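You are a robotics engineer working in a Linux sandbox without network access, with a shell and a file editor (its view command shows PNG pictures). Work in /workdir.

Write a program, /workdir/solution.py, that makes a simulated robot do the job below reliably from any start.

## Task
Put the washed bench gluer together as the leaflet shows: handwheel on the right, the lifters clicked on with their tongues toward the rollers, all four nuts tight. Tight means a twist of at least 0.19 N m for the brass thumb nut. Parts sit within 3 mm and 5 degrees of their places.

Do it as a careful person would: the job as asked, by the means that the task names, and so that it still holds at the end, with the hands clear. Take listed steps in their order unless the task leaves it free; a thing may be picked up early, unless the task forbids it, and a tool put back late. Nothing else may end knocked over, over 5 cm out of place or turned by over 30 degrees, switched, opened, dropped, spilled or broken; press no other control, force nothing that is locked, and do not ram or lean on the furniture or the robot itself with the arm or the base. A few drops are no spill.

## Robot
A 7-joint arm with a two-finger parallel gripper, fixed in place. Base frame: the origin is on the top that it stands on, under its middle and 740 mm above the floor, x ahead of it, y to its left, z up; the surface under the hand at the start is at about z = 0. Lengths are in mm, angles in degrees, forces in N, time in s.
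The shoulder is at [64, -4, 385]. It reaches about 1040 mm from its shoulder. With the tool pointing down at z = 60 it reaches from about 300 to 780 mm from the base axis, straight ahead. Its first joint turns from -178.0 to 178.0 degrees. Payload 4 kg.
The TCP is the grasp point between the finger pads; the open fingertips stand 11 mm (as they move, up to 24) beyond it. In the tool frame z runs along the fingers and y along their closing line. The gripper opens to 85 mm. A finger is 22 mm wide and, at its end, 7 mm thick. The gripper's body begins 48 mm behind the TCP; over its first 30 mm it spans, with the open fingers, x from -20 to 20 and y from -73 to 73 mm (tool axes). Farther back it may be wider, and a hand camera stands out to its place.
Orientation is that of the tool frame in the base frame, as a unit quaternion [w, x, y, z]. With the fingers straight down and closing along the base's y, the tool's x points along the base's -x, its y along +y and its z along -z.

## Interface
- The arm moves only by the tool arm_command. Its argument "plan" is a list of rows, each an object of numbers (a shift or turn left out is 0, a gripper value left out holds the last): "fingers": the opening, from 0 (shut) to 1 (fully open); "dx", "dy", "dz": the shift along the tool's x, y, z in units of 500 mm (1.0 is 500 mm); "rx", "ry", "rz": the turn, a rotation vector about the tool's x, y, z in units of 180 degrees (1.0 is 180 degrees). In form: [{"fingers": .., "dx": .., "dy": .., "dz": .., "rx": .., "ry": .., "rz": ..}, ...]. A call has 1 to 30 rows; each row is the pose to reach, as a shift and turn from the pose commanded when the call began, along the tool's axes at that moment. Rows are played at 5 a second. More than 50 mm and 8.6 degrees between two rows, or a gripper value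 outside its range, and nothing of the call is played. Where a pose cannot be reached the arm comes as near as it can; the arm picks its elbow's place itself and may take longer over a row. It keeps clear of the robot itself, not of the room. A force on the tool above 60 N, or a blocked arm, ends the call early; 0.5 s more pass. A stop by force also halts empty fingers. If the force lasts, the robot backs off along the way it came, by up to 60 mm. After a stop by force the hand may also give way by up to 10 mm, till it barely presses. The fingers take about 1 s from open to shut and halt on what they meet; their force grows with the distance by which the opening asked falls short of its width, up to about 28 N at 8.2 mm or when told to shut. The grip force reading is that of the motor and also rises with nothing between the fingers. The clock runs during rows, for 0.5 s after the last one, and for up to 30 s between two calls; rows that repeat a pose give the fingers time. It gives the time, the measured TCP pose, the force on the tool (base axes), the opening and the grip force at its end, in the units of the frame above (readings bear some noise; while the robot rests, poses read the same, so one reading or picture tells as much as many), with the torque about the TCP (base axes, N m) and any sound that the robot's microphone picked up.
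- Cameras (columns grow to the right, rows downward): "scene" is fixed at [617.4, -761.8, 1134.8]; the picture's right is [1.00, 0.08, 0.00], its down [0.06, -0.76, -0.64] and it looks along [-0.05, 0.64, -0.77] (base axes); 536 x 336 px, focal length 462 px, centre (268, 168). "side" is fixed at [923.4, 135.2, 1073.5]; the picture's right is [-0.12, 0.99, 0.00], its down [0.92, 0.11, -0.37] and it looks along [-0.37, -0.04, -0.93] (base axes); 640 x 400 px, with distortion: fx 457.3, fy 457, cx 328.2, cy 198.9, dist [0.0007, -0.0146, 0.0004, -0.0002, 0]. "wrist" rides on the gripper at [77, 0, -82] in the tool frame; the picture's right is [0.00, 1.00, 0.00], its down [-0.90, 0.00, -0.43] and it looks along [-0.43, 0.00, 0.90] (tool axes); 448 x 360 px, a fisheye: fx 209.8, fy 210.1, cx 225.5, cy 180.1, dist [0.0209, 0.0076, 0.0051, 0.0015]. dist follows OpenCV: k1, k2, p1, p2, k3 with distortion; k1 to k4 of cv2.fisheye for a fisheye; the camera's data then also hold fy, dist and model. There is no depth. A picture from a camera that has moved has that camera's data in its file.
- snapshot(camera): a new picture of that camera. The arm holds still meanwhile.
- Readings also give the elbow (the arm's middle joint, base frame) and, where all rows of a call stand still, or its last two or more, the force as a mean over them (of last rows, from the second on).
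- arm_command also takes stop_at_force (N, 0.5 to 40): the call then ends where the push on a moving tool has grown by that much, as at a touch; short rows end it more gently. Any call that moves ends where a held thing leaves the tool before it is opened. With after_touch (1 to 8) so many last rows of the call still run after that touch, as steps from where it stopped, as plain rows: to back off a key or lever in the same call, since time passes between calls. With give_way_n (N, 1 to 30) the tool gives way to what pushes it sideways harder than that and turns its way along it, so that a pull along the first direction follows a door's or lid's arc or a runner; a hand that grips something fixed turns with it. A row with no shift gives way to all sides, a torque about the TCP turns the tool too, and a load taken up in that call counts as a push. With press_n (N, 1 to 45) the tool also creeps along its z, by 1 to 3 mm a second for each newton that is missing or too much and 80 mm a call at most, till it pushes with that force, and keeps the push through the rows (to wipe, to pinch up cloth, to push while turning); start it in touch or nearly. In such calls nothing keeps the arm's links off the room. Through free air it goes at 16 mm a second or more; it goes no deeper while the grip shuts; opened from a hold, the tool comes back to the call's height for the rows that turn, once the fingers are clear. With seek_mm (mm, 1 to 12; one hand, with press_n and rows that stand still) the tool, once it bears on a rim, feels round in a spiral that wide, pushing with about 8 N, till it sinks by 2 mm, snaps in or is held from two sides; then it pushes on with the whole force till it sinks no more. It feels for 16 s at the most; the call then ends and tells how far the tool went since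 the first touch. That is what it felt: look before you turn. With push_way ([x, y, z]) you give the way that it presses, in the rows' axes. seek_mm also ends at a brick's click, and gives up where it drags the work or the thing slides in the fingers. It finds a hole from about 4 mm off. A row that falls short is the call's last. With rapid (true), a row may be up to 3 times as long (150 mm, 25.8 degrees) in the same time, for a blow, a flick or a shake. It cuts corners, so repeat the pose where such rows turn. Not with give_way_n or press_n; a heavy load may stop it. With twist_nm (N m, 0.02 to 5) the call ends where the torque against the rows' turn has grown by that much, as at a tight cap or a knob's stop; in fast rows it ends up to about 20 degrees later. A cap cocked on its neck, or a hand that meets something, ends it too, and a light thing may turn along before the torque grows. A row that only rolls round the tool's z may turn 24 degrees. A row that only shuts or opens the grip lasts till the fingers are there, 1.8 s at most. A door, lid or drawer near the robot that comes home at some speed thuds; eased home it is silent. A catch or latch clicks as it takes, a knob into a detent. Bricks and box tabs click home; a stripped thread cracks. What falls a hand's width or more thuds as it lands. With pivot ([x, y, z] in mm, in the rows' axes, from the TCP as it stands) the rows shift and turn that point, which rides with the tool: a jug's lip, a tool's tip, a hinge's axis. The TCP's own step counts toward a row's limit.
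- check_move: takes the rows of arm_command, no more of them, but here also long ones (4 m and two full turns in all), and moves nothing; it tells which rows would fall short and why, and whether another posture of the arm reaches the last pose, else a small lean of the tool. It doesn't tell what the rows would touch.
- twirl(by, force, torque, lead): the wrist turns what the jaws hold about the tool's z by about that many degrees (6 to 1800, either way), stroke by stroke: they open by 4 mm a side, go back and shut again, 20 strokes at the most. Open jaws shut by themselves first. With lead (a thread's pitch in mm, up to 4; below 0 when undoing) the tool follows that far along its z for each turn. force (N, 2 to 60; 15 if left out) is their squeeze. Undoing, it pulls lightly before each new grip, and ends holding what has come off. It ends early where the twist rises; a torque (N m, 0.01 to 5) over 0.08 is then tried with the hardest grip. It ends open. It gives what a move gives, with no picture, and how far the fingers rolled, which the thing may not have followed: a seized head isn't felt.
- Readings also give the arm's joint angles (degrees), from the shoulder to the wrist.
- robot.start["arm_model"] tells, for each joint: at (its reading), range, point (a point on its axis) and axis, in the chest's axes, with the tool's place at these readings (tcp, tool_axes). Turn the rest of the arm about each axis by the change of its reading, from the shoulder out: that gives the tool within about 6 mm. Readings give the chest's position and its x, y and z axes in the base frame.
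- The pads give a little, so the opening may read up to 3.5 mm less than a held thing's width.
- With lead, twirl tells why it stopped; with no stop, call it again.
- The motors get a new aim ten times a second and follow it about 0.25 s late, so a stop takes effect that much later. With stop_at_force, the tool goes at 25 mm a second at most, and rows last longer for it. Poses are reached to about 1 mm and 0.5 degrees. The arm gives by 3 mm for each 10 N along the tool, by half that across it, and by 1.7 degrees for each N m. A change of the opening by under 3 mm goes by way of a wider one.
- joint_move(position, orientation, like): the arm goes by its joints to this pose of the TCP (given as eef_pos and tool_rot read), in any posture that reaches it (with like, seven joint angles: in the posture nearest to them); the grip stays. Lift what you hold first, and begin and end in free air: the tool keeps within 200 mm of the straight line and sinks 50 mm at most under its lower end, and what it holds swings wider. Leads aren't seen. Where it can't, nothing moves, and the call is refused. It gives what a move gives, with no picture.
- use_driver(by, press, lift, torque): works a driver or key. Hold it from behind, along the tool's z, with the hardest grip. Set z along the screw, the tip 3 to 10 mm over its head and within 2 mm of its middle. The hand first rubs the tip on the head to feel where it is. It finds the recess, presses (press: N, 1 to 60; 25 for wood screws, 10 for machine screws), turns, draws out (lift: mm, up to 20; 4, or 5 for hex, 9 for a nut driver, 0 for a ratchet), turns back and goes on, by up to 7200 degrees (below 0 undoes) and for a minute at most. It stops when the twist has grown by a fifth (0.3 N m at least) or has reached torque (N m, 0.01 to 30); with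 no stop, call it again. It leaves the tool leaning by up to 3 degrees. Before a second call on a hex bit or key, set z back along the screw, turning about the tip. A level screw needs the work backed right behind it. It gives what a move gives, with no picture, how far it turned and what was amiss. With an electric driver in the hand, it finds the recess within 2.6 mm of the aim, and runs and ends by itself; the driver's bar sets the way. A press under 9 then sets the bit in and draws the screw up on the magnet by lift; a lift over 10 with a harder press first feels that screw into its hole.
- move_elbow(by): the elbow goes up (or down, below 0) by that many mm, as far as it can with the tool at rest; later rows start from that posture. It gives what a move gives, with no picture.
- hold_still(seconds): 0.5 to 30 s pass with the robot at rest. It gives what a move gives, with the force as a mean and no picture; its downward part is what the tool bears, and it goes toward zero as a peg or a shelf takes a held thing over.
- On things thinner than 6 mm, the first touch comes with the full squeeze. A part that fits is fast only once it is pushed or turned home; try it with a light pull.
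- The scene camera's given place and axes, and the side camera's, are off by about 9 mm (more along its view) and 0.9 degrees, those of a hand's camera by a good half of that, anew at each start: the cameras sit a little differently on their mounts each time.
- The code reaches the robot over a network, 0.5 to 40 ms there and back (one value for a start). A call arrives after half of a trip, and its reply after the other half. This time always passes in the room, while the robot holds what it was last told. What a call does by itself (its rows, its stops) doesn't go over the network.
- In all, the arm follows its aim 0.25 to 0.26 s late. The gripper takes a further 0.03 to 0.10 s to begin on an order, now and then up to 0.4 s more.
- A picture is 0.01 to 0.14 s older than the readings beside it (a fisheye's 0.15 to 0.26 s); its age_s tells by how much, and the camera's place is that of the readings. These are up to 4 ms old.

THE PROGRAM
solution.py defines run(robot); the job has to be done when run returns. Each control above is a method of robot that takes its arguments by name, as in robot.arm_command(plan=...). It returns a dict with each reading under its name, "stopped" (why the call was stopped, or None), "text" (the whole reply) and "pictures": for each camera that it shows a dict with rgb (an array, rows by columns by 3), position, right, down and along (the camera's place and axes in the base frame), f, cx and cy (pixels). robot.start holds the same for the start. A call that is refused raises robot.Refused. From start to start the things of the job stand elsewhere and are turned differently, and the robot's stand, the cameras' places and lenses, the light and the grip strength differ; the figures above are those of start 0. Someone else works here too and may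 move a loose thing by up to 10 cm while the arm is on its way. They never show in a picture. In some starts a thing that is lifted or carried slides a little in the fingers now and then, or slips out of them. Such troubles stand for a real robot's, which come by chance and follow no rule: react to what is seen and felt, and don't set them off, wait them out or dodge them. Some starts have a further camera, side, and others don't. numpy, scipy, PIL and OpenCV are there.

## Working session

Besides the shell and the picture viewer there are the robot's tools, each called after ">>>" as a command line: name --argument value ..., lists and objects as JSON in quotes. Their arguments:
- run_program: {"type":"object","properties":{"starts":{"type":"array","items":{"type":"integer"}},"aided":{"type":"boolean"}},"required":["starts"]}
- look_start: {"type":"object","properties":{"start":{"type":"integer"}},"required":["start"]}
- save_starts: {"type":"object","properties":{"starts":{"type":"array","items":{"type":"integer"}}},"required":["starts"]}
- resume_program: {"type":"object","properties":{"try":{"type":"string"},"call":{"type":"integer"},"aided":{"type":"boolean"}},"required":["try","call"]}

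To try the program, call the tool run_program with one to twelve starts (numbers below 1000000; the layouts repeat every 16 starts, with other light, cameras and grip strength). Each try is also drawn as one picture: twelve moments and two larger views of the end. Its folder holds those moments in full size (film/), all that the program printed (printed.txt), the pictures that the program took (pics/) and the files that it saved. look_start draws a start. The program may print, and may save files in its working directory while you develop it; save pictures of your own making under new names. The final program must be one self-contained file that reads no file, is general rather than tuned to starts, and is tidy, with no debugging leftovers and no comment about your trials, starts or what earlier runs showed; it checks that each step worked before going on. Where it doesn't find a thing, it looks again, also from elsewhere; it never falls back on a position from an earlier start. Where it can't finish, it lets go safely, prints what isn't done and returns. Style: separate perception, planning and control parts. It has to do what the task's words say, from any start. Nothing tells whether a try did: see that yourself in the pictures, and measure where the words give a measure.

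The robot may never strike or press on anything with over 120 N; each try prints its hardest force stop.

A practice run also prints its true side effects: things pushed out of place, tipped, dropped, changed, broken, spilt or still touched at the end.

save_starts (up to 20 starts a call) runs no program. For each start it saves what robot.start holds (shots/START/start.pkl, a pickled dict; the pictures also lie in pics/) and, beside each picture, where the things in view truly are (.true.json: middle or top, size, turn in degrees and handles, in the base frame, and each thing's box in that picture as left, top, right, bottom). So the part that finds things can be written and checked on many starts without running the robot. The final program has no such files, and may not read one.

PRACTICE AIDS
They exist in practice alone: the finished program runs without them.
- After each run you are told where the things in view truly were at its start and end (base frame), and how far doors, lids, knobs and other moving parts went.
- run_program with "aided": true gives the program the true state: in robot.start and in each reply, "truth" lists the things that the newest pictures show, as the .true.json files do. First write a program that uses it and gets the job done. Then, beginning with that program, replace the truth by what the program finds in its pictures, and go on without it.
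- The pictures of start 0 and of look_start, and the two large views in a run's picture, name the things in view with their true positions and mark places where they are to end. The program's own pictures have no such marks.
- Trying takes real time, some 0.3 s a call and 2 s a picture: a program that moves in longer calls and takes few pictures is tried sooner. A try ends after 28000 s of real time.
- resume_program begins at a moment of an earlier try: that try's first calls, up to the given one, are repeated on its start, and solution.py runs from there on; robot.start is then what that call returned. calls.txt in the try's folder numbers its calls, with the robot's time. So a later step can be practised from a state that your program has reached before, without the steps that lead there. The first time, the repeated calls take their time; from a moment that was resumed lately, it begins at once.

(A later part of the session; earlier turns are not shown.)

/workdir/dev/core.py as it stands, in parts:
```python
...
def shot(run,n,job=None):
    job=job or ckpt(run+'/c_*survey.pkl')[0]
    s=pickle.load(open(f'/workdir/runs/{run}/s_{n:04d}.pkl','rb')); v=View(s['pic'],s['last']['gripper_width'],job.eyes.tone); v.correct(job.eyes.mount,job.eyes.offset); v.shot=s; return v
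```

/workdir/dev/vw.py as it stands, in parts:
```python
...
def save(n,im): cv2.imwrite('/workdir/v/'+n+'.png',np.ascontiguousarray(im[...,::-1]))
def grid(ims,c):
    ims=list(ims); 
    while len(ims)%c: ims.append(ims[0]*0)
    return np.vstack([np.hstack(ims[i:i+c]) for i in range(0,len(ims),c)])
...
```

```bash
cd /workdir; cat src/j_eyes.py src/f_scene.py
```

```text
class Eyes:
    """Takes the hand camera to where it is needed, and keeps the scene up to date."""

    SURVEY = (((-200, 50), (-170, -130), (170, -130), (200, 50)), ((380, 50), (370, -110), (-370, -110), (-380, 50)),
              ((-550, 50), (-540, -110), (540, -110), (550, 50)), ((0, -250), (0, 150)))

    def __init__(self, arm, scene):
        self.arm, self.scene = arm, scene
        self.mount, self.offset, self.tone, self.overviews = np.eye(4), np.zeros(3), None, []

    def view(self):
        view = View(self.arm.picture(), self.arm.opening, self.tone)
        view.correct(self.mount, self.offset)
        return view

    def look(self, target, span, level=0.0, wish=None):
        """A view of target from about span away, or None.  The hand keeps above level."""
        space = Space(self.arm.reach, self.scene.things(), level)
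        for T in itertools.islice(space.viewpoints(target, span, self.arm.T, wish), 3):
            with contextlib.suppress(Trouble):
                self.arm.travel(T, space, Arm.FULL_OPENING)
                return self.view()
        return None

    def find_station(self):
        """Finds the frame and the leaflet behind it, from high above."""
        pictures = self.arm.robot.start["pictures"]
        start = [View(picture, self.arm.opening if name == "wrist" else None) for name, picture in pictures.items()]
        around = [turn_about(Z, bearing) @ (480, 0, 0) for bearing in (0, 40, 80, -40, -80)]
        for place in [T[:3, 3] for T in guess_frames(start, (300, 0), 800)] + around:
            view = self.look(place, 450, 270.0)
            frame = view and find_frame(view, place)
            if frame:
                break
        else:
            raise Trouble("the gluer's frame is nowhere to be seen")
        self.tone, self.scene.frame = bench_tone_around(view, frame), frame
        self.scene.fixed.append(frame)
        views = [view]
        for x in (0, -250, 250):
            views += filter(None, [self.look(apply(frame.T, (x, 270, 120)), 380, 270.0)])
            leaflet = find_leaflet(views, frame)
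            if leaflet and leaflet.score > 0.3:
                break
        if leaflet:
            self.scene.fixed.append(leaflet)
        return self.calibrate(views, leaflet)

    def calibrate(self, views, leaflet):
        """Measures the frame's pose and the camera's mounting from several sides.  Returns all views taken."""
        frame, offsets = self.scene.frame, []
        sightings = [Thing(FRAME, frame.T, view=frame.view)]
        side = 1 if self.arm.reach.coordinates(self.arm.T)[5] > 0 else -1
        for lean, roll in ((0, 125), (0, 50), (-25, 50), (-25, -50), (0, -50), (0, -125)):
            view = self.look(apply(frame.T, 30 * Z), 240, 0.0, (lean, side * roll))
            if view:
                views.append(view)
                offsets.append(self.arm.T[:3, 3] - apply(view.given, inverse(CAMERA_MOUNT)[:3, 3]))
                self.offset = np.median(offsets, 0)
                sighting = sight_frame(view, frame.T)
                if sighting.score > 0.55:
                    sightings.append(sighting)
                self.mount, frame.T = solve_mount(sightings, self.offset)
        if len(sightings) < 4:
            raise Trouble("the frame cannot be measured")
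        for view in views:
            view.bench = self.tone
            view.__dict__.pop("paints", None)
            view.correct(self.mount, self.offset)
        if leaflet:
            leaflet.T = max(leaflet, find_leaflet(views[:3], frame) or leaflet, key=lambda t: t.score).T
        return views

    def survey(self, views, kinds, fallen=()):
        """Looks over the bench in widening rings till all things of these kinds are known."""
        frame = self.scene.frame
        for number, ring in enumerate(self.SURVEY):
            if any(self.scene.missing(kind) > 0 for kind in kinds):
                views += filter(None, [self.look(apply(frame.T, (x, y, 0)), 270) for x, y in ring])
                self.scene.discover(views, frame.T @ pose(-30 * Y), (min(400 + 150 * number, 600), 330), fallen)
        return views

    def overlook(self):
        """Takes pictures of the gluer from two sides, and keeps them to tell later what has changed."""
        side = 1 if self.arm.reach.coordinates(self.arm.T)[5] > 0 else -1
        views = [self.look(apply(self.scene.frame.T, 50 * Z), 240, wish=(0, roll * side)) for roll in (75, -75)]
        self.overviews = list(filter(None, views))

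    def look_again(self, before):
        """A new view from where an earlier one was taken, or None."""
        with contextlib.suppress(Trouble):
            self.arm.travel(before.tool, Space(self.arm.reach, self.scene.things(), 0.0), Arm.FULL_OPENING)
            self.arm.settle(before.tool, 0.6)
            return self.view()
        return None

    def changes_on_gluer(self, kind, known):
        """New views of the gluer, and their votes on where a thing has come to lie since it was last looked over."""
        middle, views, votes = apply(self.scene.frame.T, 50 * Z), [], []
        for before in self.overviews[::-1]:
            if after := self.look_again(before):
                views.append(after)
                votes.append(paint_votes(kind, after, known, changes(before, after, middle)))
        return views, votes

    def search(self, kind, point):
        """Looks from several sides for a thing that has fallen onto the gluer, or else lies askew near a point."""
        known, gluer = self.scene.things(), self.scene.frame.T[:3, 3]
        views, votes = self.changes_on_gluer(kind, known) if np.linalg.norm((point - gluer)[:2]) < 280 else ([], [])
        place = likeliest_place(kind, views, votes, gluer, known)
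        log("search", kind.name, point, place)
        pairs = list(zip(self.overviews[::-1], views))  # dev
        target, span = (np.r_[point[:2], 20], 200) if place is None else (place, 160)
        closer = list(filter(None, [self.look(target, span, wish=(0, roll)) for roll in (0, 110, -110)]))
        if place is None:
            views, votes = [], []
            pairs = []  # dev
        views, votes = views + closer, votes + [paint_votes(kind, view, known) for view in closer]
        dump(kind=kind, pairs=pairs, views=views, known=known, place=target, frame=self.scene.frame)
        self.scene.discover(views, flat_pose(*target[:2]), (170, 170), [kind])
        if self.scene.missing(kind, Scene.CERTAIN) > 0:
            place = likeliest_place(kind, views, votes, point, known) if place is None else place
            if place is not None:
                found = fit_anyhow(kind, place, views, votes, known)
                log("found", found.score, found.middle, found.T[2, :3])
                for view in closer: show(view, [found], f"f{views.index(view)}")  # dev
                self.scene.add(found)

    def find_lost(self, kind, point):
        """Looks for a thing that was lost over a point."""
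        self.scene.dropped.add(kind)
        self.inspect(point)
        if self.scene.missing(kind, Scene.CERTAIN) > 0:
            self.search(kind, point)

    def inspect(self, point):
        """Looks closely at a place, for things in any way of lying."""
        view = self.look(point, 190)
        if view:
            self.scene.review(view)
            self.scene.discover([view], flat_pose(*point[:2]), (170, 170), PARTS)

    def locate(self, kind):
        """The loose things of a kind; if none is trusted, it looks at the doubtful places and then everywhere."""
        def known(trust=Scene.SURE):
            return [t for t in self.scene.loose if t.kind is kind and t.trust >= trust]
        for attempt in range(2):
            hints = sorted((t for t in self.scene.hints if t.kind is kind), key=lambda t: -t.score)
            while hints and not known():
                place = hints[0].middle
                self.inspect(place)
                hints = [t for t in hints if np.linalg.norm(t.middle - place) > 60]
            if known():
                return known()
            self.scene.hints = [t for t in self.scene.hints if t.kind is not kind]
            if not attempt:
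                self.survey([], [kind], [kind])
        if not known(-np.inf):
            raise Trouble(f"no {kind.name} is to be seen")
        return known(-np.inf)


class Scene:
    """What is known of the bench: fixed things, fitted parts, loose things, and doubtful sightings."""

    CERTAIN, SURE, DOUBTFUL = 0.7, 0.55, 0.3
    SEARCH_ORDER = (TABLE, GLUE_ROLLER, FEED_ROLLER, TROUGH, ROLLER_REST, TABLE_REST, BLOCK, LIFTER, NUT, STRAP)

    def __init__(self):
        self.frame, self.bare = None, []
        self.fixed = [Thing(STAND, np.eye(4)), Thing(POST, flat_pose(-70, 175))]
        self.fitted, self.loose, self.hints, self.dropped = [], [], [], set()

    def things(self, *without):
        return [t for t in self.fixed + self.fitted + self.loose if t not in without]

    def missing(self, kind, trust=SURE):
        return kind.count - sum(t.kind is kind and t.trust >= trust for t in self.loose + self.fitted)

    def review(self, view):
        """Refits the loose things that a view shows from close by, and forgets those that are gone."""
        for thing in [t for t in self.loose if np.linalg.norm(view.eye - t.middle) < 290]:
            others, kind = self.things(thing), thing.kind
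            if evidence(kind.shape, thing.T, [view], others)[2] > 0.45:
                about = pose(thing.middle, turn_about(Z, 180)) @ pose(-thing.middle)
                found = fit_thing(kind, [thing.T] + [about @ thing.T] * (not kind.turns_alike), [view], others, True)
                if found.score > min(0.5, 0.8 * thing.score):
                    thing.T, thing.score = found.T, found.score
                elif found.score < self.DOUBTFUL:
                    self.loose.remove(thing)
                else:
                    thing.score = min(thing.score, self.SURE + 0.05)

    def discover(self, views, origin, half, fallen=()):
        """Looks in a patch of the bench for the things that are missing or not certain.

        fallen: the kinds that are sought in every way of lying, not just upright.
        """
        chart = Chart(views, origin, half, 2.5, self.fixed + self.fitted)
        for kind in self.SEARCH_ORDER:
            missing = self.missing(kind, self.CERTAIN)
            if missing > 0:
                certain = self.things(*[t for t in self.loose if t.trust < self.CERTAIN])
                found = [thing for lie in range(kind.distinct_lies if kind in fallen else 1)
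                         for thing in candidates(kind, chart, certain, lie, missing)]
                for thing in sorted(found, key=self.plausibility, reverse=True):
                    if not overlaps(thing, certain):
                        self.add(thing)

    def plausibility(self, thing):
        """Things stand upright as a rule, unless one of their kind has been dropped."""
        return likelihood(thing) * (1.0 if thing.T[2, 2] > 0.5 or thing.kind in self.dropped else 0.8)

    def outdoes(self, thing, rival):
        if thing.kind is rival.kind:
            return self.plausibility(thing) > self.plausibility(rival)
        return thing.score > max(self.CERTAIN, rival.score + 0.1)

    def add(self, thing):
        """Notes a sighting.  It replaces worse ones at its place; what is doubtful or one too many becomes a hint."""
        rivals = [t for t in self.loose if overlaps(thing, [t])]
        if thing.score < self.DOUBTFUL or not all(self.outdoes(thing, t) for t in rivals):
            return
        for rival in rivals:
            if rival.kind is thing.kind:
                rival.setbacks *= alike_poses(thing.kind, rival.T, thing.T)
                rival.T, rival.score = thing.T, thing.score
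                thing = rival
            self.loose.remove(rival)
        (self.loose if thing.score > self.SURE or rivals else self.hints).append(thing)
        alike = sorted((t for t in self.loose if t.kind is thing.kind), key=lambda t: -t.trust)
        for extra in alike[thing.kind.count - sum(t.kind is thing.kind for t in self.fitted):]:
            if extra.score < self.CERTAIN:
                self.loose.remove(extra)
                self.hints.append(extra)

    def map_bare_bench(self, views):
        """Notes spots of bench, each with the distance to the nearest edge or thing that is not a known part."""
        chart = Chart(views, self.frame.T, (600, 300), 5.0, self.fixed)
        spots = apply(chart.origin, np.dstack([chart.grid, np.zeros(chart.grid.shape[:2])]))
        bare = chart.layer("bench", 0) > 0.5
        for part in (t for t in self.loose if t.kind in PARTS and t.kind is not TABLE):
            bare |= part.shape.clearance(apply(inverse(part.T), spots.reshape(-1, 3))).reshape(bare.shape) < 12
        bare = np.pad(cv2.medianBlur(bare.astype(np.uint8), 3), 1)
        room = cv2.distanceTransform(bare, cv2.DIST_L2, 5)[1:-1, 1:-1] * chart.cell
        self.bare = [(p, r) for p, r in zip(spots[::3, ::3].reshape(-1, 3), room[::3, ::3].ravel()) if r > 25]

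    def outline(self):
        return ConvexHull([spot[:2] for spot, _ in self.bare]).equations

    def inland(self, point):
        """How far a point is from the edge of the bench, as far as that has been seen."""
        return 25 - (self.outline @ (*point[:2], 1)).max()
```

```bash
cd /workdir; cat src/e_find.py; ls runs | tail -30; cat dev/lg.sh
```

```text
class Chart:
    """A patch of the bench seen from straight above: the views' paints, laid on level planes and averaged."""

    def __init__(self, views, origin, half, cell, blockers=()):
        self.views, self.origin, self.cell, self.layers = views, origin, cell, {}
        self.grid = np.stack(np.meshgrid(*[np.arange(-h, h + cell / 2, cell) for h in half]), -1)
        self.clear = [(v.clear * np.prod([1 - v.silhouette(b.shape.solids, b.T, 0) for b in blockers], 0))
                      .astype(np.float32) for v in views]

    def layer(self, paint, z):
        if (paint, z) not in self.layers:
            P = apply(self.origin, np.dstack([self.grid, np.full(self.grid.shape[:2], z)]))
            total, weight = 0.0, 1e-3
            for view, clear in zip(self.views, self.clear):
                uv, off = view.project(P), view.eye - P
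                span = np.linalg.norm(off, axis=-1)
                w = sample(clear, uv) * (view.focus[0] / span) ** 2 * (off[..., 2] / span) ** 2
                total, weight = total + w * view.paint_at(paint, uv), weight + w
            self.layers[paint, z] = (total / weight).astype(np.float32)
        return self.layers[paint, z]

    def answers(self, paint, P, weights, yaws):
        """How a stencil (points with weights) answers to a paint, for each yaw and each cell."""
        r = int(np.linalg.norm(P[:, :2], axis=1).max() / self.cell) + 1
        answers = np.zeros((len(yaws), *self.grid.shape[:2]), np.float32)
        for (answer, yaw), z in itertools.product(zip(answers, yaws), np.unique(P[:, 2])):
            kernel, on = np.zeros((2 * r + 1,) * 2, np.float32), P[:, 2] == z
            i, j = ((P[on] @ turn_about(Z, yaw).T)[:, 1::-1] / self.cell).round().astype(int).T + r
            np.add.at(kernel, (i, j), weights[on])
            answer += cv2.filter2D(self.layer(paint, z), -1, kernel, borderType=cv2.BORDER_CONSTANT)
        return answers

    def peaks(self, answers, yaws, count, apart, least, merit=1.0):
        """The level poses at which the answers peak, ranked by answer times merit."""
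        best, ranked = answers.max(0), (answers * merit).max(0)
        size = 2 * int(apart / self.cell) + 1
        highest = cv2.dilate(best, cv2.getStructuringElement(cv2.MORPH_ELLIPSE, (size, size)))
        cells = sorted(zip(*np.nonzero((best == highest) & (best > least))), key=lambda cell: -ranked[cell])
        return [self.origin @ flat_pose(*self.grid[i, j], 0, yaws[answers[:, i, j].argmax()]) for i, j in cells[:count]]


def outline_stencil(kind, lie, cell, rim):
    """Points with positive weight over the thing's footprint and with negative weight just around it."""
    painted = Shape([s for s in kind.shape.solids if s.paint == kind.paint], step=8.0)
    corners = apply(lie, painted.corners)
    low, high = corners.min(0), corners.max(0)
    step = 0.7 * cell
    x, y = np.meshgrid(*[np.arange(low[i] - rim - step / 2, high[i] + rim + step, step) for i in (0, 1)])
    P = np.c_[x.ravel(), y.ravel(), np.full(x.size, round(0.4 * low[2] + 0.6 * min(high[2], 40)))]
    back = inverse(lie)
    inside = painted.hides(apply(back, 1e5 * Z), apply(back, P - 100 * Z), 0.0)
    gap = cv2.distanceTransform((~inside).reshape(x.shape).astype(np.uint8), cv2.DIST_L2, 3).ravel() * step
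    around = (gap > cell) & (gap <= rim + cell)
    weights = inside / inside.sum() - 0.8 * around / around.sum()
    return P[weights != 0], weights[weights != 0]


def leaflet_stencil():
    def sheet(xs, zs):
        return np.array([(x, -96 + z * 151 / 265, z) for x in xs for z in zs])
    heights = (25.0, 90.0, 170.0, 240.0)
    on = sheet(np.linspace(-200, 200, 21), heights)
    off = np.vstack([sheet((-250, -235, 235, 250), heights), sheet(np.linspace(-200, 200, 9), (290.0,)),
                     [(x, -115, 0) for x in np.linspace(-200, 200, 9)]])
    return np.vstack([on, off]), np.r_[np.full(len(on), 1 / len(on)), np.full(len(off), -0.8 / len(off))]


def guess_frames(views, centre, half):
    """The two likeliest rough poses of the frame; each may be turned by half a turn."""
    chart, yaws = Chart(views, flat_pose(*centre[:2]), (half, half), 6.0), np.arange(0, 180, 4.0)
    return chart.peaks(chart.answers("grey", *outline_stencil(FRAME, np.eye(4), 6.0, 40.0), yaws), yaws, 2, 120, 0.25)


def sight_frame(view, T):
    """The frame near T as one view shows it, while the camera's mounting is not yet known well."""
    tries = []
    for rise in (0, -8, 8):
        U = slide_to_fit(FRAME.shape, shifted(T, rise * Z), view, level_shifts(22, 2.0))
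        U = fit_pose(FRAME.shape, U, [view], (10, 10, 10, 2, 2, 4), reaches=(5, 4, 3, 2, 1.5, 1.5))
        tries.append(Thing(FRAME, U, evidence(FRAME.shape, U, [view])[0], view))
        if tries[-1].score > 0.72:
            break
    return max(tries, key=lambda t: t.score)


def find_frame(view, centre):
    """The frame anywhere around centre, or None."""
    tries = [sight_frame(view, guess @ flat_pose(0, -8, 0, yaw) @ pose(8 * Y))
             for guess in guess_frames([view], centre, 330) for yaw in (0, 180)]
    return max((t for t in tries if t.score > 0.55), key=lambda t: t.score, default=None)


def solve_mount(sightings, offset):
    """The hand camera's mounting error and the frame's level pose that explain all sightings of the frame."""
    P = FRAME.shape.points[::len(FRAME.shape.points) // 40]
    marks = []
    for sighting in sightings:
        view, W = sighting.view, apply(sighting.T, P)
        seen = view.sees(W)
        marks.append((view, P[seen], view.project(W[seen])))

    def unpack(x):
        return pose(x[:3], turn(np.radians(x[3:6]))), flat_pose(*x[6:])

    def misfit(x):
        mount, T = unpack(x)
        off = [(v.project(apply(T, Q), shifted(v.given, offset) @ mount) - uv).ravel() for v, Q, uv in marks]
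        return np.concatenate(off + [x[:3] / 15, x[3:6] / 1.5, x[8:9] / 0.15])

    T = sightings[0].T
    return unpack(least_squares(misfit, np.r_[np.zeros(6), T[:2, 3], 0, yaw_of(T)], loss="soft_l1", f_scale=0.5).x)


def find_leaflet(views, frame):
    """The leaflet's stand behind the frame, or None."""
    chart, yaws = Chart(views, frame.T @ pose(300 * Y), (560, 340), 10.0), np.arange(-44, 45, 4.0)
    tries = []
    for T in chart.peaks(chart.answers("paper", *leaflet_stencil(), yaws), yaws, 3, 50, 0.1):
        T = fit_pose(LEAFLET.shape, T, views, (20, 20, 0, 0, 0, 6), [frame], reaches=(8, 6, 4, 3, 2, 2))
        tries.append(Thing(LEAFLET, T, evidence(LEAFLET.shape, T, views, [frame])[0]))
    return max(tries, key=lambda t: t.score, default=None)


def bench_tone_around(view, frame):
    P = apply(frame.T, [(x, y, 0) for x in range(-250, 251, 6) for y in range(-160, 131, 6)])
    return bench_tone(sample(view.rgb, view.project(P[view.sees(P, [frame])])))


def best_views(views, point, blockers, count):
    """The views that show a point largest, from directions that differ."""
    merit = {v: v.focus[0] / np.linalg.norm(v.eye - point) * unit(v.eye - point)[2]
             for v in views if v.sees(point[None], blockers)[0]}
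    chosen = []
    while merit and len(chosen) < count:
        chosen.append(max(merit, key=merit.get))
        seen_from = unit(chosen[-1].eye - point)
        merit = {v: m * (0.6 + 0.4 * ramp(degrees_apart(unit(v.eye - point), seen_from), 0, 30))
                 for v, m in merit.items() if v is not chosen[-1]}
    return chosen


def judge(kind, T, views, blockers, expected=False):
    """How well the pictures bear out a thing at T, from 0 to 1.

    Sheen can wash out a paint, so clear edges will do, the more so where the thing is expected.
    """
    edges, paint, shown = evidence(kind.shape, T, views, blockers)
    right_paint = max(ramp(paint, 0.05, 0.55), ramp(edges + 0.17 * expected, 0.62, 0.86))
    return edges * right_paint * ramp(shown, 0.1, 0.35 if expected else 0.55)


def fit_thing(kind, starts, views, blockers, expected=False):
    """The thing that fits the views best near one of these poses; it keeps its height and lean if that will do."""
    def fits(poses, slack):
        poses = [fit_pose(kind.shape, T, views, slack, blockers, (4, 3, 2.5, 2, 1.5, 1.5), pivot=kind.middle)
                 for T in poses]
        things = [Thing(kind, T, judge(kind, T, views, blockers, expected)) for T in poses]
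        return sorted(things, key=lambda t: -t.score)

    def slid(T):
        middle = apply(T, kind.middle)
        moves = [shift @ pose(middle, turn_about(Z, yaw)) @ pose(-middle)
                 for shift in level_shifts(12, 2.0) for yaw in ((0,) if kind.spin is Z else (-6, 0, 6))]
        return slide_to_fit(kind.shape, T, views[0], moves, blockers)

    level, free = (6, 6, 0.3, 0.2, 0.2, 8), (6, 6, 6, 6, 6, 8)
    tries = fits(starts, level)
    if 0.2 < tries[0].score < 0.78:
        tries = sorted(tries + fits([slid(t.T) for t in tries[:2]], level), key=lambda t: -t.score)
    if 0.15 < tries[0].score < 0.78:
        freed = fits([t.T for t in tries[:3]], free)[0]
        lowest = apply(freed.T, kind.shape.corners)[:, 2].min()
        borne = lowest < 4 or any(gap(kind.shape, freed.T, t, 4.0) < 3 for t in blockers)
        if freed.score > tries[0].score + 0.08 and lowest > -2.5 and borne:
            return freed
    return tries[0]


def likelihood(thing):
    """A fit's score, raised with the edges that it shows from above: of two fits alike, the richer is the truer."""
    eye = apply(inverse(thing.T), thing.middle + (60, 40, 250))
    return thing.score * np.sum(~thing.shape.hides(eye, thing.shape.points)) ** 0.3


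@functools.lru_cache(maxsize=None)
def stencil_for(kind, lie, cell):
    return outline_stencil(kind, kind.lies[lie], cell, 7.0)


def candidates(kind, chart, blockers, lie, wanted):
    """Things of a kind that the chart and its views may show in one way of lying, till enough are found."""
    turns = (0,) if lie == 0 and kind.turns_alike else (0, 180)
    steps = 1 if kind.spin is Z and lie == 0 else int(np.clip(kind.length / 5, 12, 30))
    yaws = np.arange(steps * len(turns)) * 180 / steps
    P, weights = stencil_for(kind, lie, chart.cell)
    bench = chart.answers("bench", P, np.minimum(weights, 0) / np.minimum(weights, 0).sum(), yaws)
    answers, found = chart.answers(kind.paint, P, weights, yaws), []
    for place in chart.peaks(answers, yaws, 20, 0.35 * kind.length, 0.13, ramp(bench, -0.1, 0.65)):
        starts = [Thing(kind, place @ flat_pose(0, 0, z - kind.heights[0], yaw) @ kind.lies[lie])
                  for yaw in turns for z in (kind.heights if lie == 0 else kind.heights[:1])]
        views = best_views(chart.views, apply(place, kind.shape.high[2] * Z), blockers, 3)
        if views and not all(overlaps(t, blockers + [t for t in found if t.score > 0.7]) for t in starts):
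            found.append(fit_thing(kind, [t.T for t in starts], views, blockers))
            found[-1].score *= ramp(bench_around(found[-1], views, blockers), 0.25, 0.6)
        if len(found) > wanted + 4 or sum(t.score > 0.7 for t in found) >= wanted:
            break
    return found


def fit_held(kind, in_hand, pads, view, blockers):
    """A held thing as a view shows it, given its last pose in the tool frame and the pads' middle there.

    The pads leave it few ways to move, so a freer fit is taken only where it explains the picture clearly better.
    """
    def fit(start, slack, price):
        U = fit_pose(kind.shape, start, [view], slack, blockers, (5, 4, 3, 2, 1.5, 1.5), axes, pivot)
        deeper = ramp((pads - apply(inverse(view.tool) @ U, pivot))[2], 1.5, 4.0)
        found = Thing(kind, U, judge(kind, U, [view], blockers, True) - price - 0.12 * deeper)
        log("   fit", found.score + price, apply(inverse(view.tool) @ U, pivot) - pads, np.degrees(rotvec_of(axes.T @ U[:3, :3] @ T[:3, :3].T @ axes))[1])
        return found

    T, axes, pivot = view.tool @ in_hand, view.tool[:3, :3], apply(inverse(in_hand), pads)
    fits = [Thing(kind, T, judge(kind, T, [view], blockers, True) - 0.03),
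            fit(T, (2, 0, 0, 0, 0, 0), 0.0), fit(T, (4, 0, 4, 0, 6, 0), 0.08)]
    if max(t.score for t in fits) < 0.55:
        at = view.tool @ pose(pads)
        slides = [at @ pose((x, 0, z), turn_about(Y, tilt)) @ inverse(at)
                  for x in np.arange(-12, 12.1, 1.5) for z in range(-3, 13, 3) for tilt in range(-28, 29, 4)]
        fits.append(fit(slide_to_fit(kind.shape, T, view, slides, blockers), (4, 0, 4, 0, 6, 0), 0.12))
    return max(fits, key=lambda t: t.score)


def fit_seated(kind, goal, views, blockers, rises=(0,)):
    """A part in its guides as the views show it: it may stand too high or be tipped, but hardly sit off to a side."""
    slack, reaches = (0.4, 0.4, 4, 2, 2, 0.4), (4, 3, 2, 1.5, 1.5)
    poses = [fit_pose(kind.shape, shifted(goal, rise * Z), views, slack, blockers, reaches) for rise in rises]
    return max((Thing(kind, T, judge(kind, T, views, blockers, True)) for T in poses), key=lambda t: t.score)


def highest_rise(thing, goal):
    """How far the thing's highest-standing end is above where it would be at the goal."""
    low, high = thing.shape.low, thing.shape.high
    ends = [(x, y * (thing.kind.spin is not X), 0) for x in (low[0], high[0]) for y in (low[1], high[1])]
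    return (apply(thing.T, ends) - apply(goal, ends))[:, 2].max()
034_start33
034_start34
034_start36
034_start38
034_start40
035_start0
035_start10
035_start11
035_start12
035_start15
035_start3
036_start39
036_start42
036_start43
036_start44
036_start47
036_start50
037_start41
037_start45
037_start46
037_start48
037_start49
037_start51
038_start48
039_start0
039_start11
039_start14
039_start3
039_start4
039_start9
#!/bin/bash
# lg.sh run [pattern]
grep -vE "\]    fit |TOUCHong as the tool got$|CHECKPOINT (over|done)|hardest|stops so" runs/$1/log.txt | grep -E "${2:-.}" | sed -E 's/ t=[0-9.]+ p=\[[^]]*\]//; s/ m=\[[^]]*\]//; s/'"'"'push_way'"'"': \[[^]]*\],? ?//' | cut -c1-${3:-210}
```

```bash
cd /workdir; cat dev/rec.py; cat dev/core.py; ls runs/039_start9 | head -50; sh dev/lg.sh 039_start9 | awk '/^\[?1[89][0-9]|^\[?2[0-2][0-9]/' | head -70
```

```text
# ---- dev recorder
import pickle, time, os, sys, traceback, io, glob
np.set_printoptions(suppress=True, precision=2, linewidth=170)
REC = None
TROUBLES, WALL = [0, 99], [3300]
def log(*a):
    if a[0] == 'CHECKPOINT' and a[1].startswith('done'): TROUBLES[0] = 0
    TROUBLES[0] += a[0] == 'TROUBLE'
    if TROUBLES[0] > TROUBLES[1]: raise RuntimeError(f'gave up: {a}')
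    print(f'[{REC.n}]', *[round(float(x), 2) if isinstance(x, (float, np.floating)) else x for x in a])
def show(v, things, name=None, width=None):
    centre = things[0].middle; width = width or max(90, 2.3 * things[0].shape.radius); size = 400
    c = v.project(np.array([centre], float))[0]; k = size / (width * v.focus[0] / np.linalg.norm(v.eye - centre))
    M = np.array([[k, 0, size / 2 - k * c[0]], [0, k, size / 2 - k * c[1]]]); im = cv2.warpAffine(v.rgb, M, (size, size), flags=cv2.INTER_CUBIC).clip(0, 255).astype(np.uint8)
    for n, t in enumerate(things):
        P, _, w = visible_edges(t.shape, t.T, v, ())
        for u in v.project(apply(t.T, P)) * k + M[:, 2]: cv2.circle(im, tuple((u * 8).round().astype(int)), 5, [(255, 0, 0), (0, 255, 0), (0, 120, 255)][n % 3], -1, cv2.LINE_AA, 3)
    cv2.putText(im, f'{REC.n} {name or ""}', (4, 16), 0, 0.5, (255, 255, 0), 1)
    cv2.imwrite(f'o_{REC.n:04d}{name or ""}.png', im[..., ::-1])
class Rec:
    def __init__(s, robot, verbose=False):
        global REC; REC = s
        s._r = robot; s.start = robot.start; s.Refused = robot.Refused; s.n = 0; s.last = robot.start; s.verbose = verbose; s._hard = []; s.t0 = time.time()
    def __getattr__(s, name):
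        f = getattr(s._r, name)
        def g(**kw):
            if time.time() - s.t0 > WALL[0]: raise RuntimeError('wall clock')
            try: r = f(**kw)
            except s.Refused as e: print('   REFUSED', name, str(e)[:300]); raise
            s.n += 1
            if name == 'snapshot':
                pickle.dump(dict(pic=r['pictures'][kw['camera']], truth=r.get('truth'), last={k: v for k, v in s.last.items() if k not in ('pictures', 'truth')}), open(f's_{s.n:04d}.pkl', 'wb'))
            elif name == 'check_move':
                if r.get('would fall short'): print(f'   [{s.n}] check:', r['text'][:300].replace('\n', ' '))
            else:
                s.last = r
                extra = [l for l in r['text'].split('\n') if not l.startswith(('clock', 'eef_pos', 'tool_rot', 'force', 'wrist_torque', 'gripper_width', 'grip_force', 'joint angles', 'elbow', 'chest', 'joints allow', 'truth', 'mean force'))]
                hard = [l for l in extra if l.startswith(('hardest', 'stops so'))]
                if hard == getattr(s, '_hard', None): extra = [l for l in extra if l not in hard]
                s._hard = hard
                if s.verbose or r['stopped'] or extra:
                    print(f"   [{s.n}] {name[:8]} {len(kw.get('plan', []))} { {k: v for k, v in kw.items() if k != 'plan'} } t={r['clock']} p={r['eef_pos']} f={r['force']} m={r['wrist_torque']} w={r['gripper_width']} q7={round(r['joint angles'][6])}", ' | '.join(extra).replace('the force on the tool changed by as much as was asked; the commanded pose now lies on the row\'s line, as far al', 'TOUCH')[:300])
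            return r
        return g
_OBJ = {k: v for k, v in globals().items() if isinstance(v, Kind)}
_OBJ.update({k + '.shape': v.shape for k, v in list(_OBJ.items())})
_OBJ.update({f'{k}.grip{i}': g for k, v in list(_OBJ.items()) if isinstance(v, Kind) for i, g in enumerate(v.grips)})
_OBJ.update({c.__name__: c for c in list(globals().values()) if isinstance(c, type) and c.__module__ == Thing.__module__})
_OBJ.update({f'seat{i}': s for i, s in enumerate(SEATS)})
_IDS = {id(v): k for k, v in _OBJ.items()}
class _P(pickle.Pickler):
    def persistent_id(s, o):
        if isinstance(o, (View, Rec)): return 'none'
        return _IDS.get(id(o))
class _U(pickle.Unpickler):
    def persistent_load(s, k): return _OBJ.get(k)
def checkpoint(job, tag, **extra):
    job.arm.call('hold_still', seconds=0.5)
    with open(f'c_{REC.n:04d}_{tag}.pkl', 'wb') as f:
        pickle.dump(dict(n=REC.n, pos=job.arm.reply['eef_pos'], clock=job.arm.reply['clock'], q=job.arm.reply['joint angles']), f)
        _P(f).dump((job, extra))
    log('CHECKPOINT', tag)
def restore(robot):
    best = None
    for p in sorted(glob.glob('/workdir/runs/*/c_*.pkl')):
        h = pickle.load(open(p, 'rb'))
        d = np.linalg.norm(np.subtract(h['pos'], robot.start['eef_pos'])) + np.abs(np.subtract(h['q'], robot.start['joint angles'])).sum() + abs(h['clock'] - robot.start['clock'])
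        if best is None or d <= best[0]: best = d, p
    with open(best[1], 'rb') as f:
        h = pickle.load(f); job, extra = _U(f).load()
    robot.n = h['n']; job.arm.robot = robot; job.arm.note(robot.start); log('RESTORED', best)
    return job, extra
def dev(main):
    def run(robot):
        out = sys.stdout; sys.stdout = open('log.txt', 'w', buffering=1); t0 = time.time(); r = Rec(robot); end = 'ok'
        try: end = main(r) or end
        except Exception as e: traceback.print_exc(file=sys.stdout); end = repr(e)
        sys.stdout = out; print(end, 'real', round(time.time() - t0), 'calls', r.n)
    return run
class _PV(pickle.Pickler):
    def persistent_id(s, o): return 'none' if isinstance(o, Rec) else _IDS.get(id(o))
def dump(**kw):
    for v in [x for x in kw.get('views', [])] + [x for p in kw.get('pairs', []) for x in p]: v.__dict__.pop('slopes', None)
    import copy
    for k in ('known',): kw[k] = [copy.copy(t) for t in kw[k]]
    kw['frame'] = copy.copy(kw['frame'])
    for t in kw['known'] + [kw['frame']]: t.view = None
    with open(f'd_{REC.n:04d}.pkl', 'wb') as f: _PV(f).dump(kw)
def drop_test(seats, seed=0, stop=True):
    """Practice: lets go of the part once per listed seat somewhere over the frame."""
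    rng = np.random.default_rng(seed); left = set(seats); insert = Job.insert
    def patched(job, seat, goal):
        i = SEATS.index(seat)
        if i in left:
            left.discard(i); hand, arm = job.hand, job.arm
            path = job.planner.space().route(arm.T, hand.tool_for(goal, seat.entry + 25), hand.hold.grip.width, hand.hold.load, arm.reply['joint angles'][6])
            at = lambda T: apply(inverse(job.scene.frame.T) @ T @ hand.hold.in_hand, seat.kind.middle)
            over = [T for T in path if abs(at(T)[0]) < 100 and -75 < at(T)[1] < 62] or path[-1:]
            T = shifted(over[rng.integers(len(over))], np.r_[rng.normal(size=2) * 4, 2])
            arm.travel(T, job.planner.space(), hand.hold.grip.width, hand.hold.load, 30.0)
            log('DROP', seat.kind.name, at(arm.T)); arm.set_fingers(min(hand.hold.grip.width + 16, 85)); arm.set_fingers(0)
            raise Trouble('dropped for practice')
        return insert(job, seat, goal)
    Job.insert = patched
def path_drops(seats, seed=0):
    """Practice: lets go of the part once per listed seat at a random point of its way."""
    rng = np.random.default_rng(seed); left = set(seats); insert = Job.insert
    def patched(job, seat, goal):
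        i = SEATS.index(seat)
        if i in left:
            left.discard(i); hand, arm, pl = job.hand, job.arm, job.planner; h = hand.hold
            end = hand.tool_for(goal, seat.entry + 25)
            way = [arm.T] + (pl.way_round(h, arm.T, end) if seat.kind.shape.radius < 60 else []) + [end]
            legs = [[a] + (pl.space().route(a, b, h.grip.width, h.load, np.degrees(pl.reach.coordinates(a)[5])) or [b]) for a, b in zip(way, way[1:])]
            at = lambda T: apply(inverse(job.scene.frame.T) @ T @ h.in_hand, seat.kind.middle)
            steps = [(k, B, (distance(A, B) + 1) * (3 if abs(at(B)[0]) < 150 and abs(at(B)[1]) < 115 else 1)) for k, leg in enumerate(legs) for A, B in zip(leg, leg[1:])]
            w = np.array([s[2] for s in steps]); k, T, _ = steps[rng.choice(len(w), p=w / w.sum())]
            for U in way[1:k + 1] + [T]: arm.travel(U, pl.space(), h.grip.width, h.load, 30.0)
            log('DROP', seat.kind.name, at(arm.T)); arm.set_fingers(min(h.grip.width + 16, 85)); arm.set_fingers(0)
            raise Trouble('dropped for practice')
        return insert(job, seat, goal)
    Job.insert = patched
import glob, pickle, json, time, sys, os
os.environ['OMP_NUM_THREADS']='1'; os.environ['OPENBLAS_NUM_THREADS']='1'
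for _f in sorted(glob.glob('/workdir/src/*.py')): exec(compile(open(_f).read(),_f,'exec'))
np.set_printoptions(suppress=True,precision=2,linewidth=170)
from vw import save, grid
def draw(view,things,scale=1.0,color=(255,40,0),im=None):
    if im is None: im=cv2.resize(view.rgb.astype(np.uint8),None,fx=scale,fy=scale,interpolation=cv2.INTER_CUBIC)
    for t in things:
        P,_,w=visible_edges(t.shape,t.T,view,())
        for u in (view.project(apply(t.T,P))+.5)*scale-.5: cv2.circle(im,tuple((u*8).round().astype(int)),4,color,-1,cv2.LINE_AA,3)
    return im
def truths(s):
    seen={}
    for f in glob.glob(f'/workdir/shots/{s}/pics/*.true.json'):
        for t in json.load(open(f))['things']: seen[(t['name'],tuple(t['centre']))]=t
    return list(seen.values())
def load(run):
    d=pickle.load(open(f'/workdir/runs/{run}/shots.pkl','rb'))
    V=[]
    for s in d['shots']:
        v=View(s['pic'],s['last']['gripper_width'] if s['cam']=='wrist' else None); v.tag=s['tag']; v.shot=s; V.append(v)
    return d,V
RUNS={s:f'010_start{s}' for s in (0,1,2,3,4,5,7)}; RUNS.update({s:f'011_start{s}' for s in (6,9,11,12,13,14,15)})
def calibrated(run):
    d,V=load(run); cache=f'/workdir/runs/{run}/cal.pkl'
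    if os.path.exists(cache): T,mount,offset,tone=pickle.load(open(cache,'rb'))
    else:
        start=[View(p,85 if c=='wrist' else None) for c,p in d['start']['pictures'].items()]
        F=find_frame(V[0],guess_frames(start,(300,0),800)[0][:3,3]); tone=bench_tone_around(V[0],F)
        offset=np.median([np.array(v.shot['last']['eef_pos'])-v.tool[:3,3] for v in V],0)
        S=[F]; mount,T=solve_mount(S,offset)
        for v in V[2:]+V[1:2]:
            v.correct(mount,offset,5)
            if evidence(FRAME.shape,T,[v])[2]<.6: continue
            f=sight_frame(v,T)
            if f.score>.6: S.append(f); mount,T=solve_mount(S,offset)
            else: print('weak',v.tag,f.score)
        pickle.dump((T,mount,offset,tone),open(cache,'wb'))
    for v in V: v.bench=tone; v.correct(mount,offset)
    return d,V,Thing(FRAME,T),mount,offset
def all_truth(d):
    seen={}
    for tr in [d['start'].get('truth')]+[s['truth'] for s in d['shots']]:
        for t in tr or []: seen[(t['name'],tuple(np.round(np.array(t['centre'])/8)))]=t
    out=[]
    for t in seen.values():
        if not any(o['name']==t['name'] and np.linalg.norm(np.subtract(o['centre'],t['centre']))<6 for o in out): out.append(t)
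    return out
KINDS={'glue trough':TROUGH,'brass glue roller':GLUE_ROLLER,'rubber feed roller':FEED_ROLLER,'blue bearing block':BLOCK,'black top strap':STRAP,'feed table':TABLE,'brass thumb nut':NUT,'white sheet lifter':LIFTER,'roller rest':ROLLER_REST,'feed table rest':TABLE_REST,'leaflet':LEAFLET}
def true_thing(t):
    k=KINDS[t['name']]; yaw=t['yaw']+(90 if k.spin is X else 0)
    return Thing(k,flat_pose(*t['centre'],yaw)@pose(-k.middle*(k is not GLUE_ROLLER)))
def zoom(v,things,centre,width,size=300):
    c=v.project(np.array([centre],float))[0]; k=size/(width*v.focus[0]/np.linalg.norm(v.eye-centre))
    M=np.array([[k,0,size/2-k*c[0]],[0,k,size/2-k*c[1]]]); im=cv2.warpAffine(v.rgb,M,(size,size),flags=cv2.INTER_CUBIC).clip(0,255).astype(np.uint8)
    for n,t in enumerate(things):
        P,_,w=visible_edges(t.shape,t.T,v,())
        for u in v.project(apply(t.T,P))*k+M[:,2]: cv2.circle(im,tuple((u*8).round().astype(int)),5,[(255,0,0),(0,255,0),(0,120,255)][n%3],-1,cv2.LINE_AA,3)
    return im
def _rec():
    if 'restore' not in globals(): exec(compile(open('/workdir/dev/rec.py').read(),'rec','exec'),globals())
def ckpt(path):
    _rec(); f=open(sorted(glob.glob('/workdir/runs/'+path))[-1],'rb'); pickle.load(f); return _U(f).load()
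def shot(run,n,job=None):
    job=job or ckpt(run+'/c_*survey.pkl')[0]
    s=pickle.load(open(f'/workdir/runs/{run}/s_{n:04d}.pkl','rb')); v=View(s['pic'],s['last']['gripper_width'],job.eyes.tone); v.correct(job.eyes.mount,job.eyes.offset); v.shot=s; return v
c_0069_survey.pkl
c_0119_over0.pkl
c_0132_done0.pkl
c_0159_over1.pkl
c_0170_done1.pkl
c_0222_done2.pkl
c_0299_over3.pkl
c_0311_done3.pkl
c_0365_over4.pkl
c_0376_done4.pkl
c_0496_over5.pkl
c_0506_done5.pkl
c_0571_over6.pkl
c_0584_done6.pkl
c_0755_over7.pkl
c_0768_done7.pkl
c_0796_over8.pkl
c_0806_done8.pkl
c_0869_over9.pkl
c_0881_done9.pkl
c_1006_over10.pkl
c_1018_done10.pkl
c_1218_over11.pkl
c_1232_done11.pkl
c_1284_over12.pkl
c_1297_done12.pkl
c_1370_over13.pkl
c_1383_done13.pkl
c_1485_over14.pkl
c_1592_over14.pkl
c_1605_done14.pkl
calls.txt
d_0673.pkl
film
film.png
log.txt
o_0093.png
o_0113.png
o_0118.png
o_0131.png
o_0154.png
o_0158.png
o_0169.png
o_0191.png
o_0211.png
o_0243.png
o_0258.png
o_0264.png
o_0269.png
o_0283.png
[182] elbow 23 23 miss 3.43 off 56.45 room [196.18 108.69 133.79] q [ 56.  58.  21.  72. -22.  54. -44.]
[184] hover sheet lifter [468.7  431.93  12.09] moved 0.86 0.24 score 0.87
[188] grip 13.8 14.0 off [ 0.65  0.46 -0.06] force 25.2
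[191] held 0.77 w 13.8 force [ 0.7  0.6 -0.8]
[194] elbow 17 17 miss 7.63 off 89.6 room [201.72 121.25 108.03] q [  53.   67.   34.   61.  -35.   62. -109.]
[197] elbow 13 13 miss 2.64 off 22.58 room [136.12 168.93 106.35] q [  28.   53.    8.   88.   -9.   40. -106.]
[199] elbow 10 10 miss 0.75 off 16.54 room [140.6  145.75 108.71] q [  35.   44.    6.  113.  -11.   23. -110.]
[201] elbow 5 5 miss 1.43 off 22.44 room [132.84 134.81 129.06] q [  36.   36.    9.  112.  -10.   32. -111.]
[201] DROP sheet lifter [  0.51  93.24 116.99]
[203] TROUBLE dropped for practice
[207] elbow 8 8 miss 2.53 off 27.96 room [149.57 149.94 131.07] q [  36.   50.   10.   98.  -10.   45. -116.]
[211] confirm 0.73 rise -0.61 0.18
[213] elbow 12 12 miss 6.7 off 24.27 room [150.24 128.15 144.98] q [  43.   41.    9.  107.  -11.   33. -116.]
[218] elbow 1 1 miss 1.99 off 17.37 room [147.79 130.78 143.39] q [  42.   41.    8.  108.   -9.   32. -118.]
[224] elbow 11 11 miss 5.89 off 19.81 room [132.87 140.57 180.52] q [ 34.  38.  -5.  97.   5.  45. -76.]
[228] elbow 24 24 miss 0.68 off 153.52 room [105.05 182.72 163.2 ] q [ 17.  47. -45.  97.  40.  54.  38.]
```

```bash
cd /workdir/dev; ls ../runs/039_start3/o_08*; sh -c 'cd ..; sh dev/lg.sh 039_start3 | grep -E "^\[(79|8[0-3])[0-9]\]" | grep -v elbow'; cat > t44.py <<'E'
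from core import *
ims=[cv2.imread(f)[...,::-1] for f in ['/workdir/runs/039_start9/o_0211.png','/workdir/runs/039_start3/o_0817.png']]
for run,n in (('039_start9',211),('039_start3',817)):
    v=shot(run,n); ims.append(cv2.resize(v.rgb.astype(np.uint8),(498,400))[:,49:449].copy())
save('a',grid(ims,2))
E
python t44.py
```

```text
../runs/039_start3/o_0817.png
../runs/039_start3/o_0838.png
../runs/039_start3/o_0853.png
../runs/039_start3/o_0858.png
../runs/039_start3/o_0863.png
../runs/039_start3/o_0877.png
../runs/039_start3/o_0887.png
[791] hover bearing block [ 374.22 -190.74   16.94] moved 0.06 0.2 score 0.93
[795] grip 16.0 15.8 off [ 0.21 -0.4  -0.44] force 22.8
[798] held 0.89 w 16.0 force [ 0.4 -0.1  0.2]
[807] DROP bearing block [-137.69    0.17  103.94]
[809] TROUBLE dropped for practice
[817] confirm 0.61 rise -0.3 0.43
[831] hover bearing block [382.19  44.42  16.61] moved 0.99 0.28 score 0.92
[835] grip 16.0 15.8 off [ 0.39 -0.01  0.55] force 23.0
[838] held 0.95 w 16.0 force [-0.1 -0.1 -0.6]
```

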